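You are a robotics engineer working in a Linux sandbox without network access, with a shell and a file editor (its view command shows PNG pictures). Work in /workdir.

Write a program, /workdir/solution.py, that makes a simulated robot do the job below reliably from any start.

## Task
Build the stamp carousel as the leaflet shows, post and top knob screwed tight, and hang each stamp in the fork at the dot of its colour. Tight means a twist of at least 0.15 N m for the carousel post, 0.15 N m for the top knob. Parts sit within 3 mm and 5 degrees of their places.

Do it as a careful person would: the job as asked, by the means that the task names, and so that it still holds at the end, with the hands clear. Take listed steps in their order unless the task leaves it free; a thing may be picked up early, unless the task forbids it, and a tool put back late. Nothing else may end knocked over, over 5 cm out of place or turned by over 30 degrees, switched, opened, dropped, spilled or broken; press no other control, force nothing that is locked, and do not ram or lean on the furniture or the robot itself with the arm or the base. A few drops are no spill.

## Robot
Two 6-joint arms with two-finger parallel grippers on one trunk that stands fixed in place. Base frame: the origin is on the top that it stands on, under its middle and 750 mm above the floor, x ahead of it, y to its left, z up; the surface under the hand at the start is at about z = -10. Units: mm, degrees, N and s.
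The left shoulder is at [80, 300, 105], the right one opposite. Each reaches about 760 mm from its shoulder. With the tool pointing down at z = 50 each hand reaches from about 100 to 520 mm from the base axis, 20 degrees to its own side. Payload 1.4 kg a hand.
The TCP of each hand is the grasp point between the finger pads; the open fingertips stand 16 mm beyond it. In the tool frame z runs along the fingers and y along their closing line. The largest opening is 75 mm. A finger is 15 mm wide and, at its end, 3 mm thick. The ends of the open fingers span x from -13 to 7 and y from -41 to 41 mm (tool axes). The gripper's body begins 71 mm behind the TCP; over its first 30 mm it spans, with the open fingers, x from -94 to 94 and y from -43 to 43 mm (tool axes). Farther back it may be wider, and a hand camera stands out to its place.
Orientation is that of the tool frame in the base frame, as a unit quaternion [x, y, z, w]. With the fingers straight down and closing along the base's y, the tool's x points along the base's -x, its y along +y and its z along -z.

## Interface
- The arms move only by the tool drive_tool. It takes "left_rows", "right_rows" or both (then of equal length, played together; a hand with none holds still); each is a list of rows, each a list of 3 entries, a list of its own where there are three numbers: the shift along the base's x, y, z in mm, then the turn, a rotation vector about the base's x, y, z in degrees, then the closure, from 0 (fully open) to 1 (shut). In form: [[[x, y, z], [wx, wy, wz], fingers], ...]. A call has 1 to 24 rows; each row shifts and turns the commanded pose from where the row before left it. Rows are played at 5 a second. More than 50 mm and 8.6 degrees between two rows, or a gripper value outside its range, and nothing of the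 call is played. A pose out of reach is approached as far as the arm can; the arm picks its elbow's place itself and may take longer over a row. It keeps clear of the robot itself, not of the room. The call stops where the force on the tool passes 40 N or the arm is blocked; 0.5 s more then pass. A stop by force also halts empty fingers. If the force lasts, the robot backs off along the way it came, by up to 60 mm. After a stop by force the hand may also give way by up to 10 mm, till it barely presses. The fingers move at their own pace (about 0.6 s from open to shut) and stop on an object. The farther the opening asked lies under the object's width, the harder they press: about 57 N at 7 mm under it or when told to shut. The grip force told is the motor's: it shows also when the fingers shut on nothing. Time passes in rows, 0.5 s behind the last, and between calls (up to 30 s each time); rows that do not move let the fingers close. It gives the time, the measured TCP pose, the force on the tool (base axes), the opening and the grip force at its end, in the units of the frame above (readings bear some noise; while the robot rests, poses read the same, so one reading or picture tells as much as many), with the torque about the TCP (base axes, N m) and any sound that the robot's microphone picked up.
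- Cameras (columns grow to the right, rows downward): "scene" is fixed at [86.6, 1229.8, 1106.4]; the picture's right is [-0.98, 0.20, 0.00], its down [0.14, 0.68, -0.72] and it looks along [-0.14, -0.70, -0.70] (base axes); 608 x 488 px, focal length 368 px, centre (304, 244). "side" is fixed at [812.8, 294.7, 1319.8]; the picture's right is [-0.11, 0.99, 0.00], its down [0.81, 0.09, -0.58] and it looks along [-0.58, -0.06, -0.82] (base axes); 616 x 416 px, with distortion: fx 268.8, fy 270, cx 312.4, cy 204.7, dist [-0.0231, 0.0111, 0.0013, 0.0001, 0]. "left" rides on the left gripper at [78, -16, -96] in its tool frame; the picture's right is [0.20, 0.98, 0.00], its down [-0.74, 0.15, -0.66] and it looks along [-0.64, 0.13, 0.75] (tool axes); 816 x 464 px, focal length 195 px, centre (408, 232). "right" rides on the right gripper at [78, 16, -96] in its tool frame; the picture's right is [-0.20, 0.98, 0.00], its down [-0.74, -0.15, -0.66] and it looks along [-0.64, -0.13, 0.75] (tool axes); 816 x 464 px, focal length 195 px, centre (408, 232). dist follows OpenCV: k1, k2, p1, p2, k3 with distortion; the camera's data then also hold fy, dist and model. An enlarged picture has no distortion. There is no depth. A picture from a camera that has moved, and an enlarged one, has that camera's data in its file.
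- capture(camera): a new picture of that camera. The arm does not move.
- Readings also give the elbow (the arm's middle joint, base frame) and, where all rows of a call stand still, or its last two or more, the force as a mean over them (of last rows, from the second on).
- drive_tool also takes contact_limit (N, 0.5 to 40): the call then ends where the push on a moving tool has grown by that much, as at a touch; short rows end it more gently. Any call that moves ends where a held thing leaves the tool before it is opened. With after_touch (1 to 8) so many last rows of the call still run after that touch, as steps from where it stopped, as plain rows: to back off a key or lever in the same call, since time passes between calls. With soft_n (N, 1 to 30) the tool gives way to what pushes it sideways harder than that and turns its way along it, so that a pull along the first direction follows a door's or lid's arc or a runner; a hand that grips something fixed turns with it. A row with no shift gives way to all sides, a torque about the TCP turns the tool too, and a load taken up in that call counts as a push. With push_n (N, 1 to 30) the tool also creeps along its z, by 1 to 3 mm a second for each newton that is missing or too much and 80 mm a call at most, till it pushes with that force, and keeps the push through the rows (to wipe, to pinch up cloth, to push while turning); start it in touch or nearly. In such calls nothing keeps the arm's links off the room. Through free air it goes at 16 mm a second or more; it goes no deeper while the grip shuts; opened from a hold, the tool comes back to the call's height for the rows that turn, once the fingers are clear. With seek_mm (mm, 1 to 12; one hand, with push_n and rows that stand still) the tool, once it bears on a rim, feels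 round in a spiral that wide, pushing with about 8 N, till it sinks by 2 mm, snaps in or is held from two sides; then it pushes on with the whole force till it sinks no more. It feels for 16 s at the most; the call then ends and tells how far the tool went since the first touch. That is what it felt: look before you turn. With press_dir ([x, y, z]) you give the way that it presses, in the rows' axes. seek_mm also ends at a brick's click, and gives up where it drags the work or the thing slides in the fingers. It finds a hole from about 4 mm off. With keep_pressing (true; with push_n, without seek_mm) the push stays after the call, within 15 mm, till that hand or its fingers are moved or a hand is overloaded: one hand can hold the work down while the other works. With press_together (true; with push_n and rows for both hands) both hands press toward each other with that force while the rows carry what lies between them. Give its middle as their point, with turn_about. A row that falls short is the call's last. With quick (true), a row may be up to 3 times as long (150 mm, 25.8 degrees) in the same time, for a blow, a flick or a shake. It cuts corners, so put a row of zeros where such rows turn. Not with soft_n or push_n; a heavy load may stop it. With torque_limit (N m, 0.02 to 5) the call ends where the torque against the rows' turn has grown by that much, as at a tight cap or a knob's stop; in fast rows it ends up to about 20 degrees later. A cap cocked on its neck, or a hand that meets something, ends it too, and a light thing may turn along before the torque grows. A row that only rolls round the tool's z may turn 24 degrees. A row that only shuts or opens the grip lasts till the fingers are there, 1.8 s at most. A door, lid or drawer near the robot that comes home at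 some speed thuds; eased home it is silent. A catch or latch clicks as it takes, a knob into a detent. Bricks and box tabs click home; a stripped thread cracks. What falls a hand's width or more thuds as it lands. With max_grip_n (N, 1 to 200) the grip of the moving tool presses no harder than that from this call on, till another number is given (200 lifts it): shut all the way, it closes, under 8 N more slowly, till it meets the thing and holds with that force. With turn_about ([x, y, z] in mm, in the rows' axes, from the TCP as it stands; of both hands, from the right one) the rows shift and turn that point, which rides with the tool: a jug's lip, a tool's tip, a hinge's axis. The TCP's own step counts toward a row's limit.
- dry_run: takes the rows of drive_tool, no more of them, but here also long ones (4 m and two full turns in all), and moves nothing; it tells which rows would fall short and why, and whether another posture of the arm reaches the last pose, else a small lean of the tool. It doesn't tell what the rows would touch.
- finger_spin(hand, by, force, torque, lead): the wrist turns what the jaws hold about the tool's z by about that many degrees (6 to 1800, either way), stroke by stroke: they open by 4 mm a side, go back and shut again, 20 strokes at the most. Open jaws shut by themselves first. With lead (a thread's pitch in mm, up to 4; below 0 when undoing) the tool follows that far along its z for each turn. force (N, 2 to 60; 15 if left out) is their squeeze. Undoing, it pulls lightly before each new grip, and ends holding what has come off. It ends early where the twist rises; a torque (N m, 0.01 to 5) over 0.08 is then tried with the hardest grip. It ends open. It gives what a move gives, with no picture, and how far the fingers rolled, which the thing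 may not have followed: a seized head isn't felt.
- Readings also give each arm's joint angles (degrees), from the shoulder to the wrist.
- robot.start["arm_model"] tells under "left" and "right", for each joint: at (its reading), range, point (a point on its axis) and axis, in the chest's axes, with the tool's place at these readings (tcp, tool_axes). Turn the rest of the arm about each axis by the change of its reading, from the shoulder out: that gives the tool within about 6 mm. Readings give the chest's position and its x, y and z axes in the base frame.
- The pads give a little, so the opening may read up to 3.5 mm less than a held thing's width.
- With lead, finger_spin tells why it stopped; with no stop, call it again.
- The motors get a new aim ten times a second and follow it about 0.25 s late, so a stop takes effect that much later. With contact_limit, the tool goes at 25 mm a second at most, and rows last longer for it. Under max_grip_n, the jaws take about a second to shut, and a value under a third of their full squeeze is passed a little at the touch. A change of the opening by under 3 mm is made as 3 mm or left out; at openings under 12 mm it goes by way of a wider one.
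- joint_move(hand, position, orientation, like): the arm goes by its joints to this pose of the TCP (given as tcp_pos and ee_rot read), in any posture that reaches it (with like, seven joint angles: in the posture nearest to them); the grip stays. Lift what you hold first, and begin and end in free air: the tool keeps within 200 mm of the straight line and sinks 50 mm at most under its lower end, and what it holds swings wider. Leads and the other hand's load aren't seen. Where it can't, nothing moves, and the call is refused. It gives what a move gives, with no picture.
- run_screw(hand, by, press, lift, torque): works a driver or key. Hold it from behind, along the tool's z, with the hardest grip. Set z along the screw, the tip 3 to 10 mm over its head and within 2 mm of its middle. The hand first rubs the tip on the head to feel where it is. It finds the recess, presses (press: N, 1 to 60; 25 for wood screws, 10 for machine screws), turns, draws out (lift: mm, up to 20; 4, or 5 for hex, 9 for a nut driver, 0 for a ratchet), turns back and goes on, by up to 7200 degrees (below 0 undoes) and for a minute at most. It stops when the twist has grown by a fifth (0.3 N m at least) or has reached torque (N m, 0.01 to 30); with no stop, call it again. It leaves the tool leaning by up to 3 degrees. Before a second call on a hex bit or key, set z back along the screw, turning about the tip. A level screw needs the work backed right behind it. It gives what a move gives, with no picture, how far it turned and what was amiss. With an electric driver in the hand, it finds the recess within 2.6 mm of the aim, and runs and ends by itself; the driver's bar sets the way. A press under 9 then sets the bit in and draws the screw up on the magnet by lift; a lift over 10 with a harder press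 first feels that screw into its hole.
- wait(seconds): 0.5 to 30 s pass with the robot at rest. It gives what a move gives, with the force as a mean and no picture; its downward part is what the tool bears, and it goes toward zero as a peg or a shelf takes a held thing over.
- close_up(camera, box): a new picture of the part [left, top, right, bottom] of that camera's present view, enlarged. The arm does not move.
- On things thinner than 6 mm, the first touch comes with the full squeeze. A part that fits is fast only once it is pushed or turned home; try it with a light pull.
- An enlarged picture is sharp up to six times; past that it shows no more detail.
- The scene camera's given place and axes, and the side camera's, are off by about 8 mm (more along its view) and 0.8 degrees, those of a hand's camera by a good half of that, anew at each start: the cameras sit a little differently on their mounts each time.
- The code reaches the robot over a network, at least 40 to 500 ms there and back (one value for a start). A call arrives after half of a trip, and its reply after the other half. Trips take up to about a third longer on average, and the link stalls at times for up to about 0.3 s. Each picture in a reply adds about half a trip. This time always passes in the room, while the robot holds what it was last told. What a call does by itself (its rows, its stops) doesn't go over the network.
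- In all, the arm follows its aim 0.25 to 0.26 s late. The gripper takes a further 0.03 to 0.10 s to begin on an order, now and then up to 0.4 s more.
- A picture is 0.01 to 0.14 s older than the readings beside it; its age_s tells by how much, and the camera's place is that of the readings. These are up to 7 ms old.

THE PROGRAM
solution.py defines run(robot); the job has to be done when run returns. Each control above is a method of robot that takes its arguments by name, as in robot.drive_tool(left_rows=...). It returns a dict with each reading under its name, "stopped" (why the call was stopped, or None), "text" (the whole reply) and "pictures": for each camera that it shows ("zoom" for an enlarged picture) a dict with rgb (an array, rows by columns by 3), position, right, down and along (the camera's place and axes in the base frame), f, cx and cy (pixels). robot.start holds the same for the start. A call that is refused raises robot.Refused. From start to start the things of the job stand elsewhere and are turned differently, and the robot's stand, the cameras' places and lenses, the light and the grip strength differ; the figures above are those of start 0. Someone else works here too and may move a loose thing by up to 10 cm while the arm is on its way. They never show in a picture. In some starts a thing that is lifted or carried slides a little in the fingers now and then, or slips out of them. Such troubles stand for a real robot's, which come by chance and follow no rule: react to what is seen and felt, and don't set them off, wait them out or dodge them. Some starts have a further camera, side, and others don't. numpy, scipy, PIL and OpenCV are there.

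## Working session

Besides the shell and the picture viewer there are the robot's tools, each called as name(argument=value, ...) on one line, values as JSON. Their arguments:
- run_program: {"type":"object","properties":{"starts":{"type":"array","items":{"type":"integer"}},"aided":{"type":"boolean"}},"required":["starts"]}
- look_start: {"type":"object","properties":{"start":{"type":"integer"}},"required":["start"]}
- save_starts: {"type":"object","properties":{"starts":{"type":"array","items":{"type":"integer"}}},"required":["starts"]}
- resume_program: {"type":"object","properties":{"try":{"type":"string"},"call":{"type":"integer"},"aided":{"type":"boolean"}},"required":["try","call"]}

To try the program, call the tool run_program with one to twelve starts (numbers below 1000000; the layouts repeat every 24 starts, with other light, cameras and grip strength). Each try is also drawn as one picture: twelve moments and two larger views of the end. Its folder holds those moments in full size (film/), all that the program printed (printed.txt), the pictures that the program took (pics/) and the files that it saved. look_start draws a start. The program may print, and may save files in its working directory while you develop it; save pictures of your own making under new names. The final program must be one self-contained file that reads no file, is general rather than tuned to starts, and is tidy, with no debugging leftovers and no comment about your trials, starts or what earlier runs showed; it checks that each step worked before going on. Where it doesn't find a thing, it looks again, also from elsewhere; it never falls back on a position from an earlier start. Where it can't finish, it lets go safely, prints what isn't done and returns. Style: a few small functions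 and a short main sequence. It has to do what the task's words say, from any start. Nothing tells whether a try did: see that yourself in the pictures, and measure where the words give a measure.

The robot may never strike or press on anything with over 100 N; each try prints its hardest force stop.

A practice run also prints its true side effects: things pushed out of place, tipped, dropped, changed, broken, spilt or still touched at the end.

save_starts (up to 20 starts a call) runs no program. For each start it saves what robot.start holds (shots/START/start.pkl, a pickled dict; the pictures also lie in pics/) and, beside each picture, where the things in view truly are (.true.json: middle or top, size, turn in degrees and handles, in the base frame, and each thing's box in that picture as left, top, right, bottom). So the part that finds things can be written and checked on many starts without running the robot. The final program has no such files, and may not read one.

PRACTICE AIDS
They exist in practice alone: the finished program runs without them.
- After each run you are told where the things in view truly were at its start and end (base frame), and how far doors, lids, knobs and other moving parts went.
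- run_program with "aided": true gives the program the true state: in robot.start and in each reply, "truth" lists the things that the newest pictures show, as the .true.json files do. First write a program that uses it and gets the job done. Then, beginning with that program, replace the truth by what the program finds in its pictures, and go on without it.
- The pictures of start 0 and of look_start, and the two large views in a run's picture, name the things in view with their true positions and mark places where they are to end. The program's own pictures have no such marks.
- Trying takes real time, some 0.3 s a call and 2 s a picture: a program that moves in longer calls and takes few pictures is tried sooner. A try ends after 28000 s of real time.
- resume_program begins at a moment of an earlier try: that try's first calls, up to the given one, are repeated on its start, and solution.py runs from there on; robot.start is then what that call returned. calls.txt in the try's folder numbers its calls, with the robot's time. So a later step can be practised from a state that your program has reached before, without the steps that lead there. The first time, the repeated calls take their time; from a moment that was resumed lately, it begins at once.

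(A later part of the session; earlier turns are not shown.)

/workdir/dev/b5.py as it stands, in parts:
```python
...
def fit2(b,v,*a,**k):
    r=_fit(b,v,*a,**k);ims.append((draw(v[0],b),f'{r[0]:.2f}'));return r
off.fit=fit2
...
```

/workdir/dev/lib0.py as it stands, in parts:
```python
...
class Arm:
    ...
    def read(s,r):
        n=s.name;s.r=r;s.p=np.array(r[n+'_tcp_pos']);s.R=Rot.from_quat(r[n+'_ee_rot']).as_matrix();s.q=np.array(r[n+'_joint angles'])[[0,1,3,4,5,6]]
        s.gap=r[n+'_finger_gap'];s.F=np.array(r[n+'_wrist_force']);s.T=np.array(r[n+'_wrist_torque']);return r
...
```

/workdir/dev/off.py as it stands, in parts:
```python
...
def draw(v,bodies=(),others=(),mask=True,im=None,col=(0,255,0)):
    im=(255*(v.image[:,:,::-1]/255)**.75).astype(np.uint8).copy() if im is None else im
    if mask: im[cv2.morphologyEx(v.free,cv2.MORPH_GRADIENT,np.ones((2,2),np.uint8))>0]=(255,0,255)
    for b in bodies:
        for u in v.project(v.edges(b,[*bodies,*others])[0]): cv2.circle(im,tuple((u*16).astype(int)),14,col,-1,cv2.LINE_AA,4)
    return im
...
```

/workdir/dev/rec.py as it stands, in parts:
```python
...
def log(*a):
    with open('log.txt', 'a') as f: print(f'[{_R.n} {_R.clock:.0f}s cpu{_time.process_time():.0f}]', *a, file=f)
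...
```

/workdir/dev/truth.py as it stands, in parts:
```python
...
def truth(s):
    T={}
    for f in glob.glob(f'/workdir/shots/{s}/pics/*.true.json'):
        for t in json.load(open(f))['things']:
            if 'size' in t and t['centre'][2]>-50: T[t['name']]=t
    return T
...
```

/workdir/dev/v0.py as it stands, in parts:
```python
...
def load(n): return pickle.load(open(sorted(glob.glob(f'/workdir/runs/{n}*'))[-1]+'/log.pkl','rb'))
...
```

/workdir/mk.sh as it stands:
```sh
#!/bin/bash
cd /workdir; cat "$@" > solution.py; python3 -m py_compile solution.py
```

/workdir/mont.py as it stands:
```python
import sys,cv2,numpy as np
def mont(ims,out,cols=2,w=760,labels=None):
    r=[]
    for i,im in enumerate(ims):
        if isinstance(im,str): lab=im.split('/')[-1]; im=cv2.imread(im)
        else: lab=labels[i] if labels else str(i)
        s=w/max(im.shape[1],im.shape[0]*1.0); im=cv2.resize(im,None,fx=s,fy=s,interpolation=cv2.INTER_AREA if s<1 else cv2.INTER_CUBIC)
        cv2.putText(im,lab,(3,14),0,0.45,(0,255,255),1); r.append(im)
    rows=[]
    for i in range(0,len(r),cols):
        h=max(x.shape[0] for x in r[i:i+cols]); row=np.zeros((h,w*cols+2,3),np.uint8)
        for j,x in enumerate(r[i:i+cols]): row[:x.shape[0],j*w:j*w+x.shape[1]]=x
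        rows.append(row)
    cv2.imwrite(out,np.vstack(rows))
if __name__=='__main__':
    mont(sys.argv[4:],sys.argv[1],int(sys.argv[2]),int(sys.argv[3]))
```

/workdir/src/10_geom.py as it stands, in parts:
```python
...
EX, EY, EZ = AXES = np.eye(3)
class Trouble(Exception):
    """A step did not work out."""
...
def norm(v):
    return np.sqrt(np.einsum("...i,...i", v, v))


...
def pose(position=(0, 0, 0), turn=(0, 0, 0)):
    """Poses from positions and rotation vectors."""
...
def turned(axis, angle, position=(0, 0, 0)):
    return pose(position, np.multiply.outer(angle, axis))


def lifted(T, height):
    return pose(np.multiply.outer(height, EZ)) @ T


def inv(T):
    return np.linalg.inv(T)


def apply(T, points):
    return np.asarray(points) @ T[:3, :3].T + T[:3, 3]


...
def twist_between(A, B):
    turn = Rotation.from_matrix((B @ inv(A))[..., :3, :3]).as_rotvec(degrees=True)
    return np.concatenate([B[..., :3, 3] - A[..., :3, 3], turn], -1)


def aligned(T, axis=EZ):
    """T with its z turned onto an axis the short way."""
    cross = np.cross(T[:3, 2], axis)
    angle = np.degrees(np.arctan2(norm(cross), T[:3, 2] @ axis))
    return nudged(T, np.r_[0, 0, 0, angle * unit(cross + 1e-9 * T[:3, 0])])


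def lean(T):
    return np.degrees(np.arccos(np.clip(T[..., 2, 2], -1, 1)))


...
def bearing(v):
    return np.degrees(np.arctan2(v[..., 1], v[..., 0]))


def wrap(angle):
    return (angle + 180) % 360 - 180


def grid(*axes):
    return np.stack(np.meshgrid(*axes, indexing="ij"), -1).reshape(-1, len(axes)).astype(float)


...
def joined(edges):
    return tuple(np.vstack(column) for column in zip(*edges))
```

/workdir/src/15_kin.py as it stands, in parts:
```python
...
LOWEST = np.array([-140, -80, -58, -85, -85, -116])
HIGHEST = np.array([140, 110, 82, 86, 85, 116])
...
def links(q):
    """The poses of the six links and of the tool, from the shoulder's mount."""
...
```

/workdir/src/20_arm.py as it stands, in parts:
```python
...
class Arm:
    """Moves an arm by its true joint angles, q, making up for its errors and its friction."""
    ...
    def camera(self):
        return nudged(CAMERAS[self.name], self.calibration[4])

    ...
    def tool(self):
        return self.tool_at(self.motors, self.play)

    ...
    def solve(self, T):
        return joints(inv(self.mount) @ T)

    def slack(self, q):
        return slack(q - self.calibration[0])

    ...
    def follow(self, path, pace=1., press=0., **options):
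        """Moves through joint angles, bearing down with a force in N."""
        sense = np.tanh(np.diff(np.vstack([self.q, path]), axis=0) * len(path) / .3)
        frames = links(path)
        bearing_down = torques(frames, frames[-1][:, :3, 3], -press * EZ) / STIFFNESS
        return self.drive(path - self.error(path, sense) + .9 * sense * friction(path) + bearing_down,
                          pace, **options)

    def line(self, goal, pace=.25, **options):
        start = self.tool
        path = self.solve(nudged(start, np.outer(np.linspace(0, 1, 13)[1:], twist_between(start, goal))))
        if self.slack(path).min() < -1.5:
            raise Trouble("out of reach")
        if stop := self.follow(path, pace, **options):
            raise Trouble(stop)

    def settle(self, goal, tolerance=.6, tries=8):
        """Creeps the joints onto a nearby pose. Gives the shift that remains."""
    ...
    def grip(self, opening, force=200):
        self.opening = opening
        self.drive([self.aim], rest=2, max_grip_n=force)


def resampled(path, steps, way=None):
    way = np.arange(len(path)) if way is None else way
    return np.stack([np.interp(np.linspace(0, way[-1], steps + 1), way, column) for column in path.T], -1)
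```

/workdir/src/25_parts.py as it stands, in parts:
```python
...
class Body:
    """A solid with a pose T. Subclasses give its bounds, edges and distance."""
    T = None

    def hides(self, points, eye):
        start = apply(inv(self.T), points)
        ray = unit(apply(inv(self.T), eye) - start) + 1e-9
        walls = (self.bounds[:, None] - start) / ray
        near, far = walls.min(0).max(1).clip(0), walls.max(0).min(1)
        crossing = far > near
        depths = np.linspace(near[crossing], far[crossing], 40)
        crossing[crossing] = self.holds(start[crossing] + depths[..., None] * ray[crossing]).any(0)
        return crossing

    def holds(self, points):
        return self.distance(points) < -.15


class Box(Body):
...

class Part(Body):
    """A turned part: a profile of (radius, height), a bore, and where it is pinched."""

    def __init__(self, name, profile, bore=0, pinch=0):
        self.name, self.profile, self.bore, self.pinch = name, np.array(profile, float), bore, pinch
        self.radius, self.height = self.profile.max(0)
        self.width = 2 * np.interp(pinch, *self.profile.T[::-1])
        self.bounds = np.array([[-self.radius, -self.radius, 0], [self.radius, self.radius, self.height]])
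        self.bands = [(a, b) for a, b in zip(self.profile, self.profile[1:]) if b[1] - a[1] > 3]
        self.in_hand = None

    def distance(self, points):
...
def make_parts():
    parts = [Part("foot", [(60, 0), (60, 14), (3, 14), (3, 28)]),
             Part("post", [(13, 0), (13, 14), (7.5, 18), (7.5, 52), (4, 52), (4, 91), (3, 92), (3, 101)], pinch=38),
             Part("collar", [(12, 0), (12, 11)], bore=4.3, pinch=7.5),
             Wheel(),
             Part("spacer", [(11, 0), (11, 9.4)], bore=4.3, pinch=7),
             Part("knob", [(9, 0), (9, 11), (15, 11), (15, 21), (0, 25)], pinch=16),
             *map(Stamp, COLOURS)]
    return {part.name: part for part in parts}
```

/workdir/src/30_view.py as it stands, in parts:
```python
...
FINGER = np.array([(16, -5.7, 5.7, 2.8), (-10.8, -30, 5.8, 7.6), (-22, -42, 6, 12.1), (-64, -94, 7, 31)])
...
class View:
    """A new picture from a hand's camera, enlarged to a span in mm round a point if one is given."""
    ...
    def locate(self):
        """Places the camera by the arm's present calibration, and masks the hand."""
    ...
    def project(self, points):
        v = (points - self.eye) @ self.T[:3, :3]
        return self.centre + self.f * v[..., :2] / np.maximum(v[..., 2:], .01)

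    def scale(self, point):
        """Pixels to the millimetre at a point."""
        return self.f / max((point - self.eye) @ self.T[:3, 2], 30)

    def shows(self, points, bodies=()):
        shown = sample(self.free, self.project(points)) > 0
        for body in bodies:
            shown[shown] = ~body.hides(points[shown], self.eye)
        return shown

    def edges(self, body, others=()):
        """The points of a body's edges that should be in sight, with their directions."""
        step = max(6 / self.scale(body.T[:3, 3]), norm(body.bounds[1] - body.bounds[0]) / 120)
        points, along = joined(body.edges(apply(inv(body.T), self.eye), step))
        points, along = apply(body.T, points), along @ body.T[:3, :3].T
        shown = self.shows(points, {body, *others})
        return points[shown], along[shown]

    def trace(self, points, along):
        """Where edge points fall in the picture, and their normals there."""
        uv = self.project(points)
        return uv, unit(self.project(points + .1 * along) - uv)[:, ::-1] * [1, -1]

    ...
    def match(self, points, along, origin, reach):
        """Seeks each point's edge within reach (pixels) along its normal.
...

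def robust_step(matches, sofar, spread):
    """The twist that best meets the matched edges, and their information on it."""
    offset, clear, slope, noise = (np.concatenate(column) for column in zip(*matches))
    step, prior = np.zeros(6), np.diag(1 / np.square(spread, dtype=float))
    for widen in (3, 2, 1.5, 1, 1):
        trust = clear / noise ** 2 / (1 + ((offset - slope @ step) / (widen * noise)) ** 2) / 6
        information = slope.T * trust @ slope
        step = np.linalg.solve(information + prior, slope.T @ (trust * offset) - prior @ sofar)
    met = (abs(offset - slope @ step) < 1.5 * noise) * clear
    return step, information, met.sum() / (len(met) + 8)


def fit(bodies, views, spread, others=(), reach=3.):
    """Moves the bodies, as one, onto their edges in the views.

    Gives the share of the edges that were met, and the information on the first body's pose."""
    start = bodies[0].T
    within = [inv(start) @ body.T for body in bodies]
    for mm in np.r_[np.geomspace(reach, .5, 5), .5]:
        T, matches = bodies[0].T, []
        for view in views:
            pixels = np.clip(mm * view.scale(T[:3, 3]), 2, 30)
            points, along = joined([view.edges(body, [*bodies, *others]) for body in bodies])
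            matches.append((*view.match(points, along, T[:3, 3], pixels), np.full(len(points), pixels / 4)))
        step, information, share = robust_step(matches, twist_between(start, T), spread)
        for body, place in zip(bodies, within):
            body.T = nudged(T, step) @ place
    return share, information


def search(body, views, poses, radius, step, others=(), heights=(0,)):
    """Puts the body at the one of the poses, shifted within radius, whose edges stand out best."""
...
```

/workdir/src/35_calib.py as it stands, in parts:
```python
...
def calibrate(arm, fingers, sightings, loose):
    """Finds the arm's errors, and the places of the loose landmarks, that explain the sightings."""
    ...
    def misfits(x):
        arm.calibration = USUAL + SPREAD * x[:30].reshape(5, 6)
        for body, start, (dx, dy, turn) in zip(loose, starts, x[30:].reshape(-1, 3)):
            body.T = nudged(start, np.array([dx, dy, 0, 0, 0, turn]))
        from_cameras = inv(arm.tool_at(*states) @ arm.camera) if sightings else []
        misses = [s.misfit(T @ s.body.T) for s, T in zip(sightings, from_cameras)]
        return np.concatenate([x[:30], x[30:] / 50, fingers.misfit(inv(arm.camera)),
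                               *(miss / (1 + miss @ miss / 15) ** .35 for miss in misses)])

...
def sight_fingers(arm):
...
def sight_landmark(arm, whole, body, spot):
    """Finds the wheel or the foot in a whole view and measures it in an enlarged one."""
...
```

View /workdir/pics/m.png

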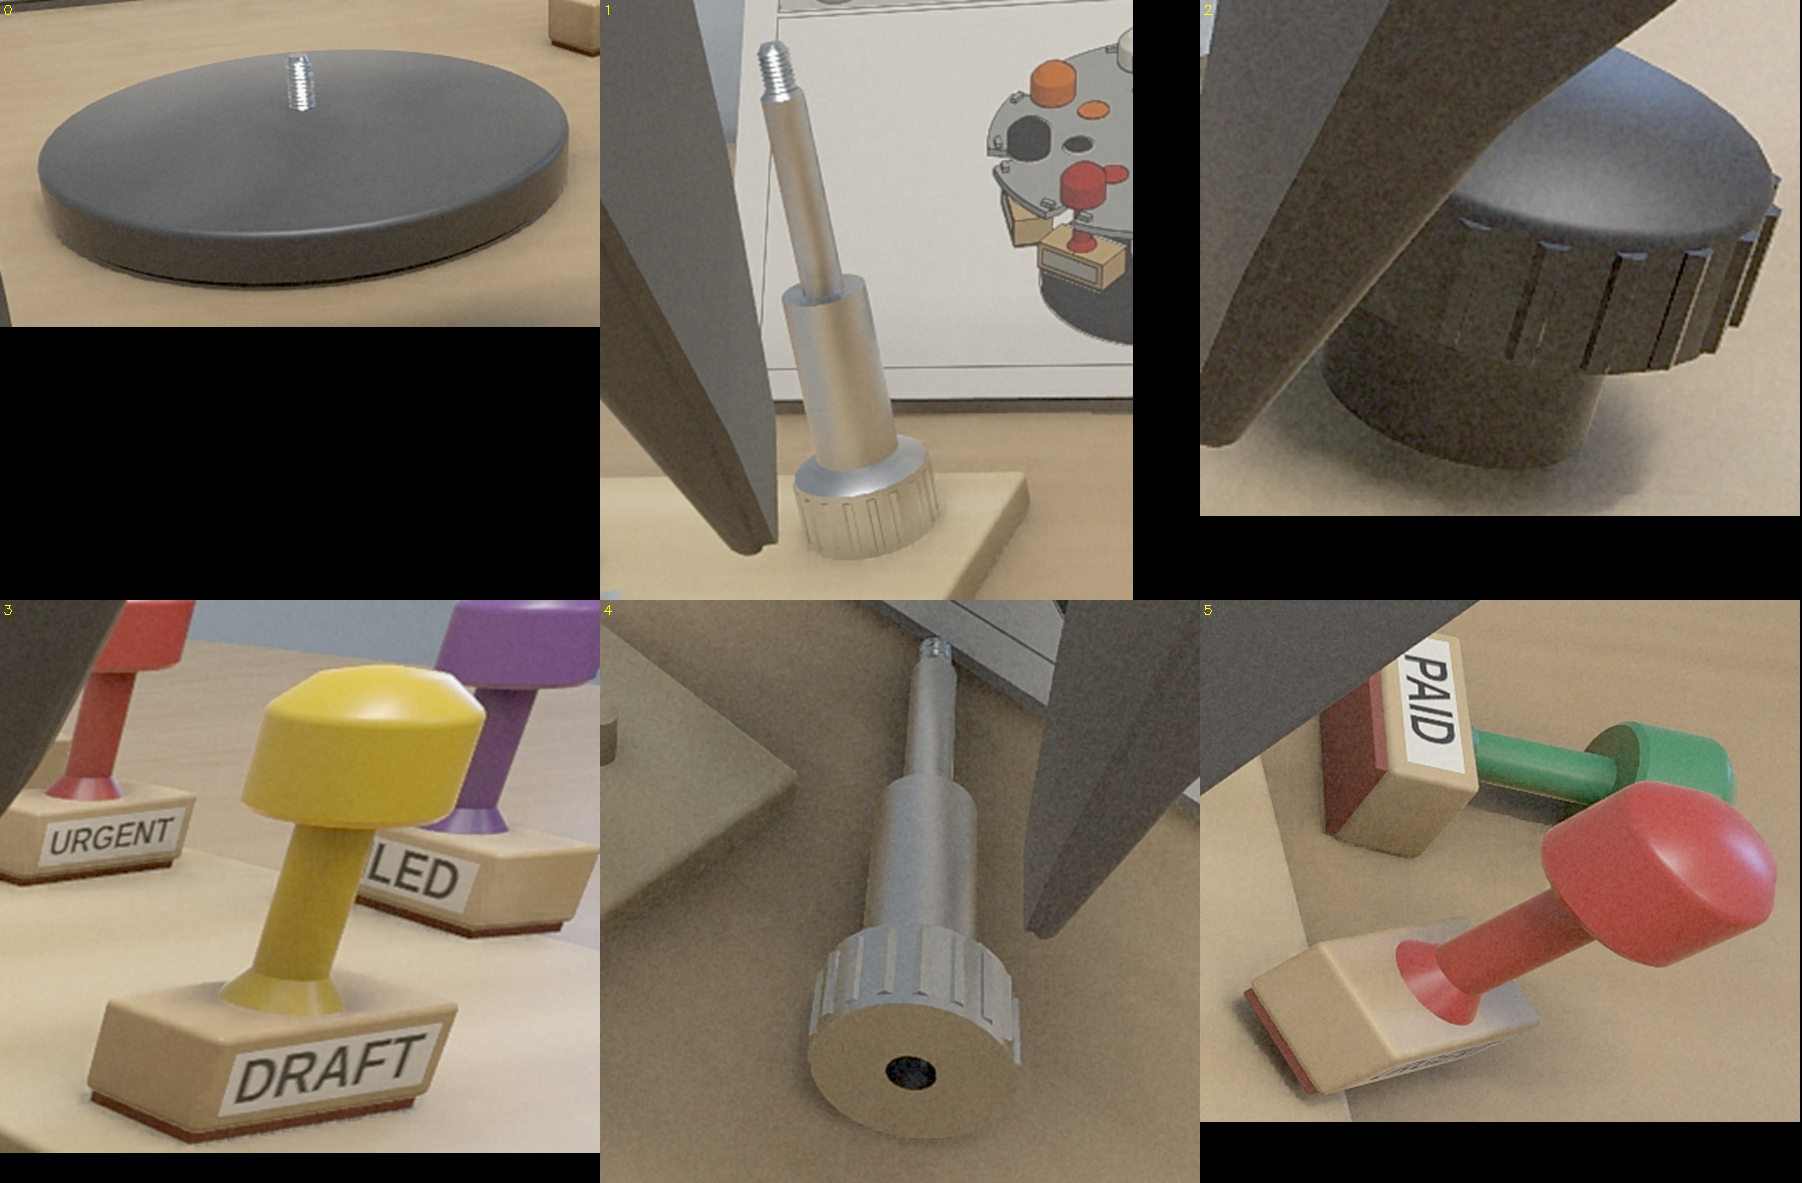

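```bash
cd /workdir && cat >> dev/off.py <<'E'
def refine_shape(make,p0,sigma,items,reaches=(2,1.5,1,.7,.5,.5,.4)):
    """items: [views, T, spread, others]"""
    p=np.array(p0,float);sigma=np.array(sigma,float)
    for mm in reaches:
        H=np.diag(1/sigma**2);g=H@(p0-p);sh=[]
        for it in items:
            views,T,spread,others=it;b=make(p);b.T=T;sh.append(fit([b],views,spread,others,reach=max(mm,.5))[0]);T=it[1]=b.T;rows=[]
            for v in views:
                step=max(6/v.scale(T[:3,3]),norm(b.bounds[1]-b.bounds[0])/150)*1.0137;eye=apply(inv(T),v.eye)
                P,A=joined(b.edges(eye,step));ok=v.shows(apply(T,P),[b,*others]);Pw=apply(T,P)[ok];Aw=A[ok]@T[:3,:3].T
                px=np.clip(mm*v.scale(T[:3,3]),2,30);off,clear,J=v.match(Pw,Aw,T[:3,3],px);uv,nn=v.trace(Pw,Aw);K=[]
                for i in range(len(p)):
                    P2=joined(make(p+1e-4*np.eye(len(p))[i]).edges(eye,step))[0]
                    K.append(((v.project(apply(T,P2)[ok])-uv)*nn).sum(1)*1e4 if len(P2)==len(P) else 0*off)
                w=np.sqrt(clear/(px/4)**2/(1+(off/(px/4))**2)/6);rows.append(w[:,None]*np.c_[J,np.array(K).T,off])
            M=np.vstack(rows);M=M.T@M;M[:6,:6]+=np.diag(1/np.square(spread,dtype=float));S=M[6:,6:]-M[6:,:6]@np.linalg.solve(M[:6,:6],M[:6,6:])
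            H+=S[:-1,:-1];g+=S[:-1,-1]
        p+=np.linalg.solve(H,g)*1.3
    print('shape',p,'+-',np.sqrt(np.diag(inv(H))),'share',np.mean(sh).round(2),len(sh));return p
E
cd dev && cat > b6.py <<'E'
import sys;sys.argv=['','011_start20','011_start0','011_start1']
src=open('b5.py').read().replace("ims.append((draw(v[0],b),f'{r[0]:.2f}'))","ims.append((b[0],v,b[0].T,r[0]))").replace('print(','(').rsplit('mont(',1)[0]
exec(src);off.fit=_fit
it=[[v,T,(20,20,20,3,3,.01),()] for b,v,T,s in ims if getattr(b,'name','')=='foot' and s>.45]
p=refine_shape(lambda p:Part('foot',[(60,p[0]),(60,p[1]),(p[2],p[3]),(p[2],28)]),[1.5,11.5,3,14],[2,2,.3,2],it,(2,2,1.5,1,1,.7,.5,.5))
b=Part('foot',[(60,p[0]),(60,p[1]),(p[2],p[3]),(p[2],28)]);o=[]
for v,b.T,_,_ in it[2:16:4]:o.append(draw(v[0],[b]))
mont(o,'/workdir/pics/m.png',2,816)
E
python3 b6.py
```

```text
shape [ 1.43 12.88  3.04 17.69] +- [0.14 0.12 0.03 0.18] share 0.76 23
```

View /workdir/pics/m.png

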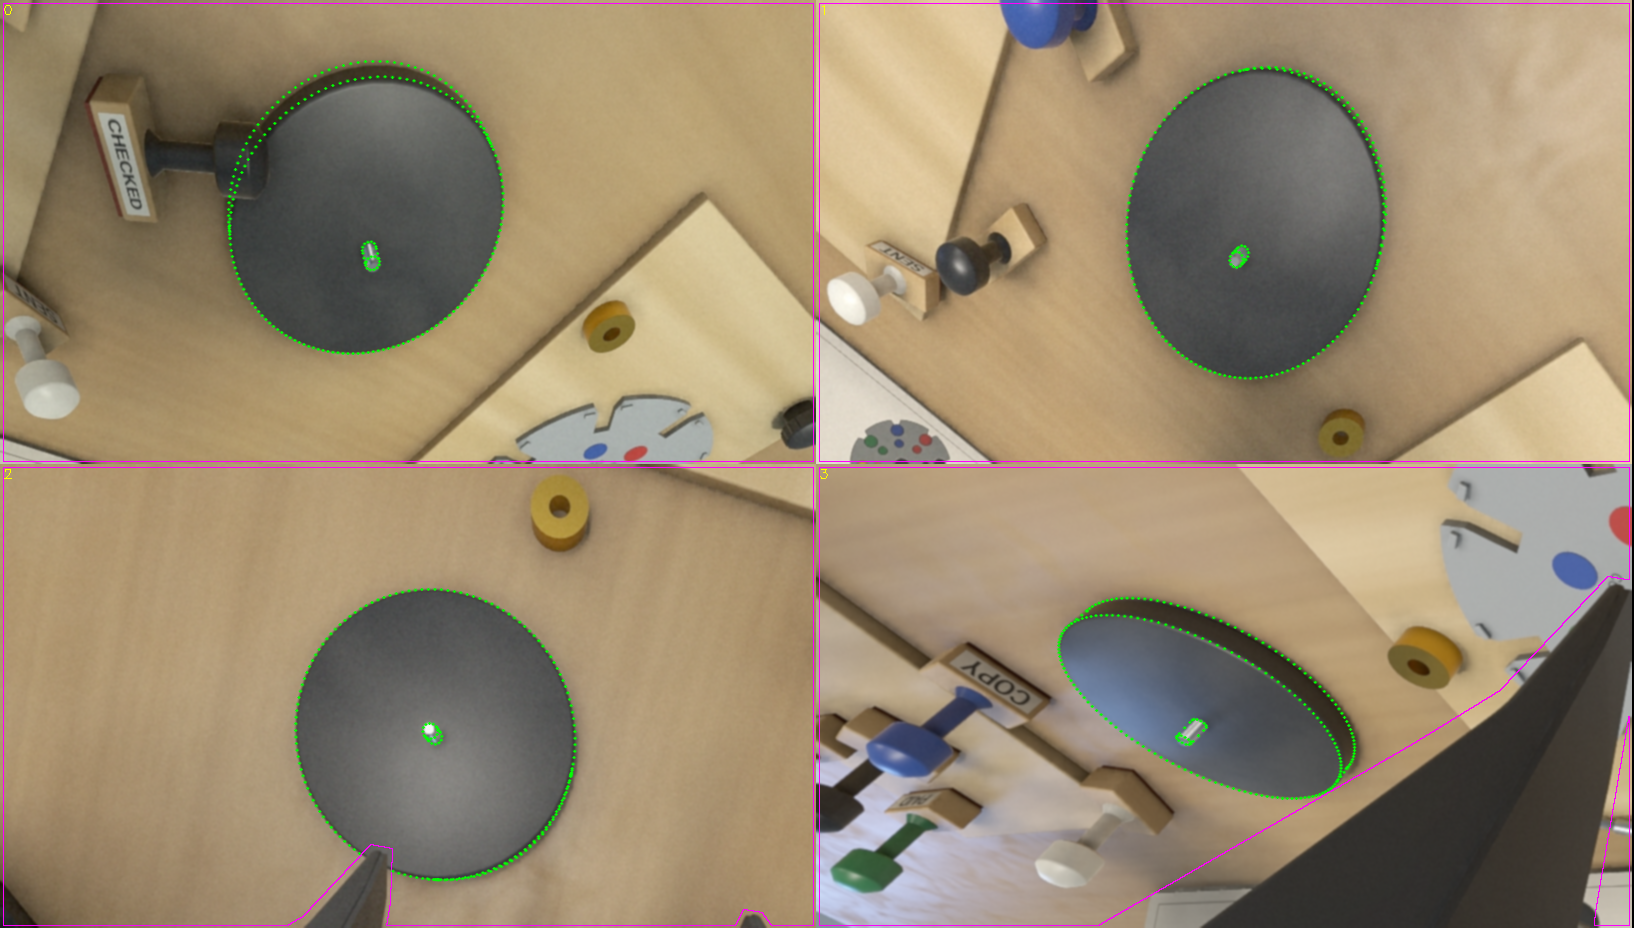

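```bash
cd /workdir
python3 - <<'E'
def sub(p,*pairs):
    s=open(p).read()
    for a,b in zip(pairs[::2],pairs[1::2]):
        assert s.count(a)==1,(p,a,s.count(a));s=s.replace(a,b)
    open(p,'w').write(s)
import inspect
open('ed.py','w').write('''def sub(p,*pairs):
    p='/workdir/'+p;s=open(p).read()
    for a,b in zip(pairs[::2],pairs[1::2]):
        assert s.count(a)==1,(p,a,s.count(a));s=s.replace(a,b)
    open(p,'w').write(s)
def redef(p,name,new):
    """replace a top-level def/class"""
    import re
    p='/workdir/'+p;s=open(p).read();m=re.search(r'^(def|class) '+name+r'\\b.*?(?=^\\S|\\Z)',s,re.S|re.M);assert m,name
    open(p,'w').write(s[:m.start()]+(new.strip('\\n')+'\\n\\n\\n' if new.strip() else '')+s[m.end():])
''')
sub('src/25_parts.py','[(60, 0), (60, 14), (3, 14), (3, 28)]','[(60, 1.4), (60, 12.9), (3, 17.8), (3, 28)]',
'''class Part(Body):''','''class Board(Box):
    """A flat top, which the fingertips may come nearer to than to other things."""

    def distance(self, points):
        return 4 * super().distance(points)


class Balls(Body):
    def __init__(self, centres, radii):
        self.centres, self.radii, self.T = centres, radii, np.eye(4)
        self.bounds = np.array([centres.min(0) - radii.max(), centres.max(0) + radii.max()])

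    def distance(self, points):
        return np.min([norm(points - centre) - r for centre, r in zip(self.centres, self.radii)], 0)


class Part(Body):''',
'''        self.in_hand = None
''','''        self.in_hand, self.mounted = None, False

    @property
    def middle(self):
        return apply(self.T, self.height / 2 * EZ)
''')
sub('src/30_view.py','def robust_step(matches, sofar, spread):','def robust_step(matches, sofar, prior):',
'step, prior = np.zeros(6), np.diag(1 / np.square(spread, dtype=float))','step = np.zeros(6)',
'others=(), reach=3.):','others=(), reach=3., frame=np.eye(4)):',
'onto their edges in the views.\n','onto their edges in the views; spread is the doubt along the frame\'s axes.\n',
'''    start = bodies[0].T
''','''    start, axes = bodies[0].T, np.kron(np.eye(2), frame[:3, :3]) / spread
''','twist_between(start, T), spread)','twist_between(start, T), axes @ axes.T)')
sub('src/35_calib.py','[dx, dy, 0, 0, 0, turn]','[dx, dy, 0, 0, 0, turn * isinstance(body, Wheel)]')
E
cat > src/40_plan.py <<'E'
# ---------------------------------------------------------------- planning

TILTS = np.array([-55, -40, -25, -12, 0, 8, 16, 24, 32, 40, 48, 55, 62])
TURNS = np.arange(0, 360, 15)
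PINCH_DEPTH = 10
LINK_BALLS = [(1, (0, 0, 150), 40), (1, (0, 0, 205), 40), (2, (0, 0, 0), 52), (2, (60, 0, 55), 42),
              (2, (120, 0, 60), 38), (2, (180, 0, 60), 38), (3, (0, 0, 0), 45), (3, (60, 0, 35), 45),
              (4, (0, 0, 0), 42), (5, (45, 0, 0), 40), (6, (-70, 0, -82), 40), (6, (-25, 0, -82), 38),
              (6, (-35, 0, -40), 10), (6, (40, 0, -112), 22)]


class Cell:
    """The robot's arms and what is known of the things round them."""

    def __init__(self, robot):
        self.arms = [Arm(robot, "left"), Arm(robot, "right")]
        self.parts = make_parts()
        self.boards = [Board((-2000, -2000, -500), (2000, 2000, 0), np.eye(4))]
        mast = Part("mast", [(58, 0), (58, 60), (48, 60), (48, 130), (32, 130), (32, 900)])
        mast.T = np.eye(4)
        self.fixtures = [mast] + [Box(low, high, pose((60, y, 0))) for y in (-300, 300) for low, high in
                                  (((-40, -104, 0), (40, 104, 24)), ((-42, -45, 0), (50, 45, 140)))]

    def bodies(self, *without):
        placed = [part for part in self.parts.values() if part.T is not None and part not in without]
        return placed + self.boards + self.fixtures

    def stack(self):
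        return [part for part in self.parts.values() if part.mounted]


def hand_balls(arm, gap):
    balls = [(*arm.camera[:3, 3] + (10, 0, -11), 23)]
    balls += [(x, y, -80, 18) for x in (-78, -44, -10) for y in (-36, 36)]
    for z in (14.5, 9, 2, -7, -18, -33, -52):
        back, front, thick = (np.interp(-z, -FINGER[:, 0], column) for column in FINGER.T[1:])
        balls += [(x, side * (gap + thick) / 2, z, thick / 2) for side in (-1, 1)
                  for x in np.linspace(back + .7 * thick, front - thick / 2, 4)]
    return np.array(balls)


def arm_balls(arm, q, gap=None, load=None):
    """Centres and radii of balls that fill the arm, for each row of angles; with the fingers if given a gap."""
    frames = [arm.mount @ T for T in links(q)]
    centres = np.stack([frames[link][..., :3, :] @ (*at, 1) for link, at, _ in LINK_BALLS], -2)
    radii = np.array([r for _, _, r in LINK_BALLS], float)
    if gap is None:
        return centres, radii
    balls = hand_balls(arm, gap)
    if load:
        outline = joined(Part.edges(load, 99 * EX, 25) + load.edges(99 * EX, 25))[0]
        balls = np.vstack([balls, np.insert(apply(load.in_hand, outline[::2]), 3, 1, 1)])
    carried = np.insert(balls[:, :3], 3, 1, 1) @ frames[6][..., :3, :].swapaxes(-1, -2)
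    return np.concatenate([centres, carried], -2), np.r_[radii, balls[:, 3]]


def clearance(cell, arm, q, gap, load=None, without=()):
    """The least distance, up to 25 mm, from the arm to anything, for each row of angles."""
    centres, radii = arm_balls(arm, q, gap, load)
    room, radii = np.full(centres.shape[:-1], 25.), np.broadcast_to(radii, centres.shape[:-1])
    other = next(a for a in cell.arms if a is not arm)
    balls, sizes = arm_balls(other, other.q)
    for body in cell.bodies(load, *without) + [Balls(balls, np.maximum(sizes, 60))]:
        local = apply(inv(body.T), centres)
        near = norm(local - local.clip(*body.bounds)) < radii + 25
        room[near] = np.minimum(room[near], body.distance(local[near]) - radii[near] * body.leeway)
    return room.min(-1)


def travel(cell, arm, goal):
    """Takes the arm to the goal angles by the shortest detour that keeps clear."""
    start, best = arm.q, None
    ends = np.minimum(clearance(cell, arm, np.array([start, goal]), arm.gap, arm.load) - 2, 14)
    needed = np.interp(np.arange(48), [0, 9, 38, 47], [ends[0], 14, 14, ends[1]])
    lifts = grid((0, 10, 22, 45), (0, 15, 35)) @ [(0, 0, -1, 1, 0, 0), (0, -1, 1, 0, 0, 0)]
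    for first, second in sorted(((a, b) for a in lifts for b in lifts), key=lambda ab: np.abs(ab).sum()):
        up, over = np.clip([start + first, goal + second], LOWEST, HIGHEST + arm.calibration[0].clip(max=0))
        path = np.vstack([np.linspace(start, up, 9)[1:], np.linspace(up, over, 33)[1:], np.linspace(over, goal, 9)[1:]])
        way = np.r_[0, np.cumsum(norm(np.diff(path, axis=0)) + 1e-6)]
        path = resampled(path, 47, way)
        lack = (needed - clearance(cell, arm, path, arm.gap, arm.load)).max()
        if best is None or lack < best[0]:
            best = lack, path
        if lack <= 0:
            break
    if best[0] > 10:
        raise Trouble("no free way for the arm")
    if stop := arm.follow(best[1], .7 if arm.load else 1.):
        raise Trouble(stop)


def grasp(part, tilt, turn):
    """The tool's pose in a part's frame, tilted about the closing line and turned about the part's axis."""
    t = np.radians(tilt)
    height = part.pinch + 6 * (np.cos(t) - 1) + 5.7 * abs(np.sin(t))
    return turned(EZ, turn) @ lifted(turned(EY, 180 - tilt), height) @ pose(-PINCH_DEPTH * EZ)


def backed(tool, part):
    """The tool's pose drawn back till the fingers are clear of a part."""
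    return tool @ pose((part.pinch - part.height - 22) * EZ)


def grasp_costs(cell, arm, part, way):
    """How awkward each tilt and turn of the grasp is for a part that rests at way[0] and moves along way."""
    grasps = grasp(part, TILTS[:, None], TURNS)
    tools = np.array([T @ grasps for T in way] + [backed(way[0] @ grasps, part)])
    q = arm.solve(tools)
    spare = arm.slack(q).min(0)
    usable = (spare > 0) & (np.ptp(q[..., 5], axis=0) < 90) & (tools[0, ..., 2, 2] < -.3)
    room = np.zeros(spare.shape)
    now, part.T = part.T, way[0]
    room[usable] = np.minimum(clearance(cell, arm, q[[0, -1]][:, usable], part.width + 12).min(0),
                              clearance(cell, arm, q[:-1, usable], part.width, without=[part]).min(0))
    part.T = now
    cost = (TILTS[:, None] / 25) ** 2 + 25 / room.clip(1) + 6 / (spare.clip(0) + 1.5) + (q[0, ..., 4] / 40) ** 2
    return np.where(room > 1.5, cost + (q[0, ..., 5] / 120) ** 2, np.inf)


def clockwise_room(usable):
    """For each grasp, the degrees that it can turn on clockwise."""
    ahead = np.cumprod([np.roll(usable, k, -1) for k in range(len(TURNS))], 0)
    return (ahead.sum(0) - 1) * TURNS[1]


def best_grasp(taking, leaving, symmetry):
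    """The cheapest (cost, tilt, turn at the start, turn at the end); the turns differ by whole symmetries."""
    total = taking[:, :, None] + leaving[:, None, :] + np.where((TURNS[:, None] - TURNS) % symmetry, np.inf, 0)
    tilt, first, last = np.unravel_index(total.argmin(), total.shape)
    return total.min(), TILTS[tilt], TURNS[first], TURNS[last]


E
python3 - <<'E'
from ed import *
sub('src/25_parts.py','''    T = None

''','''    T, leeway = None, 1

''','''things."""

    def distance(self, points):
        return 4 * super().distance(points)
''','''things."""
    leeway = 4
''')
sub('src/40_plan.py','body.distance(local[near]) - radii[near] * body.leeway','(body.distance(local[near]) - radii[near]) * body.leeway')
E
cat > src/50_survey.py <<'E'
# ---------------------------------------------------------------- survey

# Joint angles for looking round with the left hand drawn in; the right arm mirrors them.
LOOKOUTS = np.array([(0, 5, -5, 85, -20, 20), (5, 0, 10, 75, -30, -100), (-20, -10, 20, 75, -25, -110),
                     (-35, 0, 0, 85, -25, -45), (-50, -10, 5, 80, 20, -25), (-60, -5, 5, 85, 5, -15),
                     (-60, 10, 5, 85, 30, 70), (-25, 0, 10, 75, 25, 85), (-10, -10, 15, 80, -10, 15)], float)
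MIRROR = np.array([-1, 1, 1, 1, -1, -1])
PARKED = np.array([0., -20, 15, 65, 0, 0])


def look_round(cell, arm):
    """Takes whole views from the lookouts and calibrates the arm on the wheel and the foot."""
    landmarks = {cell.parts["wheel"]: spot_wheel, cell.parts["foot"]: spot_foot}
    loose = [body for body in landmarks if body.T is None]
    views, sightings, fingers = [], [], None
    for q in LOOKOUTS * (1 if arm.name == "left" else MIRROR):
        travel(cell, arm, q + arm.calibration[0])
        fingers = fingers or sight_fingers(arm)
        views.append(View(arm))
        sightings += filter(None, [sight_landmark(arm, views[-1], *entry) for entry in landmarks.items()])
        calibrate(arm, fingers, sightings, [body for body in loose if body.T is not None])
    for view in views:
        view.locate()
    return views


E
cat > src/60_skills.py <<'E'
# ---------------------------------------------------------------- handling

SEATS = {"post": 18, "collar": 70, "wheel": 81, "spacer": 100, "knob": 109.4}


def close_view(arm, part):
    return View(arm, part.middle, max(2 * part.radius, .8 * part.height) + 30)


def refit(cell, arm, part):
    """Looks closely at a resting part and corrects its pose."""
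    view, others, before = close_view(arm, part), cell.bodies(part), part.T
    search(part, [view], [before], 8, 1.5, others)
    if fit([part], [view], (5, 5, 1.5, 3, 3, 8), others, 2)[0] < .35:
        part.T = before
        raise Trouble(f"the {part.name} is not where it was")
    if lean(part.T) < 5:
        part.T = aligned(part.T)


def measure_load(cell, arm):
    """Looks at how the held part sits in the fingers."""
    part = arm.load
    view = close_view(arm, part)
    share, _ = fit([part], [view], (2, .3, 1.5, .7, 4, 4), reach=2.5, frame=view.tool)
    part.in_hand = inv(view.tool) @ part.T
    return view


def pick(cell, arm, part, tilt, turn):
    hold = grasp(part, tilt, turn)
    arm.opening = part.width + 16
    travel(cell, arm, arm.solve(backed(part.T @ hold, part)))
    refit(cell, arm, part)
    arm.settle(backed(part.T @ hold, part), 2)
    arm.line(part.T @ hold @ pose(-2 * EZ))
    arm.settle(part.T @ hold, .8)
    arm.grip(0)
    if not -4.5 < arm.gap - part.width < 2:
        raise Trouble(f"missed the {part.name}")
    arm.load, part.in_hand = part, inv(hold)
    arm.line(lifted(arm.tool, 22))
    measure_load(cell, arm)


def align(cell, arm, height, turn):
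    """Brings the held part to a height on the stack's axis, as the camera sees both."""
    part, stack = arm.load, cell.stack()
    for _ in range(3):
        views = [measure_load(cell, arm), View(arm, apply(stack[0].T, height / 2 * EZ), 140)]
        fit(stack, views, (3, 3, 1, .01, .01, .01), [part])
        goal = turned(EZ, turn, apply(stack[0].T, height * EZ))
        miss = twist_between(part.T, goal)
        if norm(miss[:2]) < .6 and norm(miss[3:5]) < 1:
            break
        arm.settle(goal @ inv(part.in_hand), .4)
    return goal


E
cat > dev/aid.py <<'E'

NAMES = {'foot': 'carousel foot', 'post': 'carousel post', 'collar': 'brass collar', 'wheel': 'stamp wheel', 'spacer': 'nylon spacer', 'knob': 'top knob'}
def true_of(name):
    return _R.truth.get(NAMES.get(name)) or next((t for n, t in _R.truth.items() if n.endswith('stamp') and name.endswith('stamp') and n.split()[0] == name.split()[0]), None)
def tr(*names):
    return ' '.join(f"{n}:{t['centre']} y{t['yaw']} t{t['tilt']}" for n in names if (t := true_of(n)))
def aided_survey(cell):
    views = look_round(cell, cell.arms[0])
    P = cell.parts; f, w = true_of('foot'), true_of('wheel')
    a = wrap(bearing(P['wheel'].T[:3, 3] - P['foot'].T[:3, 3]) - bearing(np.subtract(w['centre'], f['centre'])))
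    G = turned(EZ, a, P['foot'].T[:3, 3]) @ pose(-np.array([*f['centre'][:2], f['foot_top_z'][0]]))
    at = lambda t: G @ turned(EZ, t['yaw'], (*t['centre'][:2], t['foot_top_z'][0]))
    if P['foot'].T[1, 3] < 30: views += look_round(cell, cell.arms[1]) if not travel(cell, cell.arms[0], PARKED) else []
    for n, p in P.items():
        if p.T is None and (t := true_of(n)) and t['tilt'] < 5: p.T = at(t)
    for n, t in _R.truth.items():
        s = np.array(t['size']) / 2
        if n.endswith('board'): cell.boards.append(Board((-s[0], -s[1], -9), (s[0], s[1], 8), at(t)))
        if n.endswith('leaflet'): cell.fixtures.append(Box((-215, -3, 0), (215, 150, 305), at(t) @ turned(EX, -27, (0, -s[1], 0))))
    P['foot'].mounted = True
    log('calib', [a.calibration for a in cell.arms], 'gauge', twist_between(np.eye(4), G))
    return views
_k = [0]
def spy(name, after):
    f = globals()[name]
    def g(*a, **k):
        before = a[0][0].T if name == 'fit' else None
        r = f(*a, **k); after(r, before, *a, **k); return r
    globals()[name] = g
def _fitlog(r, before, bodies, views, spread, others=(), *a, **k):
    _k[0] += 1; n = getattr(bodies[-1], 'name', 'box'); _os.makedirs('fits', exist_ok=True)
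    log(f'fit#{_k[0]}', n, f'{r[0]:.2f}', 'at', bodies[0].T[:3, 3], f'lean {lean(bodies[0].T):.1f}', 'moved', twist_between(before, bodies[0].T))
    for i, v in enumerate(views[-2:]): cv2.imwrite(f'fits/{_k[0]:03d}{"ab"[i]}_{n.split()[0]}_{r[0]:.2f}.jpg', draw(v, bodies, others))
    with open('fits.pkl', 'ab') as f: _pk.dump((_k[0], [(getattr(b, 'name', 'box'), b.T) for b in bodies], [(v.n, v.T, v.tool, v.gap) for v in views], r[0], [(b.name, b.T) for b in others if hasattr(b, 'name')]), f)
spy('fit', _fitlog)
_vi = View.__init__
def _vinit(s, *a, **k): _vi(s, *a, **k); s.n = _R.n
View.__init__ = _vinit
_se = Arm.settle
def _settle(s, goal, *a, **k):
    n = _R.n; m = twist_between(s.tool, goal); r = _se(s, goal, *a, **k); log('settle', m, '->', twist_between(s.tool, goal), 'calls', _R.n - n); return r
Arm.settle = _settle
spy('best_grasp', lambda r, *a, **k: np.isfinite(r[0]) and log('grasp', np.array(r)))
E
cat > dev/f2.py <<'E'

@harness
def run(robot):
    cell = Cell(robot); aided_survey(cell); P = cell.parts; post = P['post']
    arm = cell.arms[0]
    seat = pose(apply(P['foot'].T, 18 * EZ))
    taking = grasp_costs(cell, arm, post, [post.T, lifted(post.T, 22)]); leaving = grasp_costs(cell, arm, post, [seat, lifted(seat, 30)])
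    room = clockwise_room(np.isfinite(leaving)); log(room.max(1))
    c, tilt, t0, t1 = best_grasp(taking, leaving - np.minimum(room, 200) / 20, 15)
    pick(cell, arm, post, tilt, t0); log('gap', arm.gap, tr('post'))
    turn = t1 - t0
    travel(cell, arm, arm.solve(lifted(seat, 25) @ turned(EZ, turn) @ inv(post.in_hand)))
    arm.line(lifted(seat, 15) @ turned(EZ, turn) @ inv(post.in_hand))
    goal = align(cell, arm, 32, turn)
    def state(tag):
        close_view(arm, post); r = robot.wait(seconds=.5)
        log(tag, 'post', post.T[:3, 3] - P['foot'].T[:3, 3], f'lean {lean(post.T):.1f}', 'lead', arm.aim - arm.motors, 'F', r['left_wrist_force'], r['left_wrist_torque'], 'gap', arm.gap, r['left_finger_force'], tr('post', 'foot'))
    for d in (3, 5, 7, 9):
        arm.settle(lifted(goal, -d) @ inv(post.in_hand), .4, 3); state(f'down {d}')
    sweep = room[list(TILTS).index(tilt), t1 // 15]; axis = pose(P['foot'].T[:3, 3]); top = arm.tool
    arc = lambda T, a, b: arm.solve(axis @ turned(EZ, -np.linspace(a, b, 25)[1:]) @ inv(axis) @ T)
    for k in range(3):
        log(arm.follow(arc(top, sweep * k / 3, sweep * (k + 1) / 3), press=5)); state(f'turn {sweep / 3}')
    for k in range(30):
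        z = arm.tool[2, 3] - top[2, 3]; T = lifted(top, z)
        arm.grip(post.width + 12); arm.follow(arc(T, sweep, 0), 2.5, quick=True); arm.settle(T, 1); arm.grip(0, 15)
        stop = arm.follow(arc(T, 0, sweep), press=4, torque_limit=.12); state(f'stroke {k} {stop}')
        if stop: break
E
./mk.sh src/*.py dev/rec.py dev/aid.py dev/f2.py
```

```text
(no output)
```

run_program(starts=[16], aided=true)

```text
start 16: the program ran to its end; ended at 210 s after 143 calls; force stops 0; side effects: car post is still touched; picture: runs/012_start16/film.png
truly, at the start (base frame, mm): carousel foot middle [378.0, 122.0, 9.0], turned -134.0 degrees; brass collar middle [416.0, 262.0, 8.0], turned 111.0 degrees; red urgent stamp middle [168.0, -48.0, 33.0], turned -140.0 degrees; blue copy stamp middle [203.0, 62.0, 33.0], turned 0.0 degrees; green paid stamp middle [206.0, -94.0, 33.0], turned -140.0 degrees; yellow draft stamp middle [149.0, 93.0, 33.0], turned -140.0 degrees; purple filed stamp middle [130.0, -2.0, 33.0], turned -140.0 degrees; white sent stamp middle [265.0, -78.0, 33.0], turned 123.0 degrees; orange void stamp middle [-7.0, 154.0, 25.0], turned -15.0 degrees; black checked stamp middle [303.0, 31.0, 25.0], turned -47.0 degrees; stamp wheel middle [564.0, 275.0, 12.0], turned -140.0 degrees; nylon spacer middle [495.0, 421.0, 7.0], turned 59.0 degrees; carousel post middle [536.0, 139.0, 53.0], turned -140.0 degrees; top knob middle [456.0, 494.0, 7.0], turned 150.0 degrees; carousel parts board middle [534.0, 283.0, 4.0], turned -140.0 degrees; carousel leaflet middle [480.0, -106.0, 127.0], turned -144.0 degrees
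truly, at the end (base frame, mm): carousel foot middle [378.0, 123.0, 9.0], turned -133.0 degrees; brass collar middle [416.0, 262.0, 8.0], turned 111.0 degrees; red urgent stamp middle [168.0, -48.0, 33.0], turned -140.0 degrees; blue copy stamp middle [203.0, 62.0, 33.0], turned 0.0 degrees; green paid stamp middle [206.0, -94.0, 33.0], turned -140.0 degrees; yellow draft stamp middle [149.0, 93.0, 33.0], turned -140.0 degrees; purple filed stamp middle [130.0, -2.0, 33.0], turned -140.0 degrees; white sent stamp middle [265.0, -78.0, 33.0], turned 123.0 degrees; orange void stamp middle [-7.0, 154.0, 25.0], turned -15.0 degrees; black checked stamp middle [303.0, 31.0, 25.0], turned -47.0 degrees; stamp wheel middle [564.0, 275.0, 12.0], turned -140.0 degrees; nylon spacer middle [495.0, 422.0, 7.0], turned 59.0 degrees; carousel post middle [378.0, 123.0, 65.0], turned -14.0 degrees; top knob middle [456.0, 494.0, 7.0], turned 150.0 degrees; carousel parts board middle [534.0, 283.0, 4.0], turned -140.0 degrees; stamp board middle [178.0, -1.0, -1.0], turned -140.0 degrees
```

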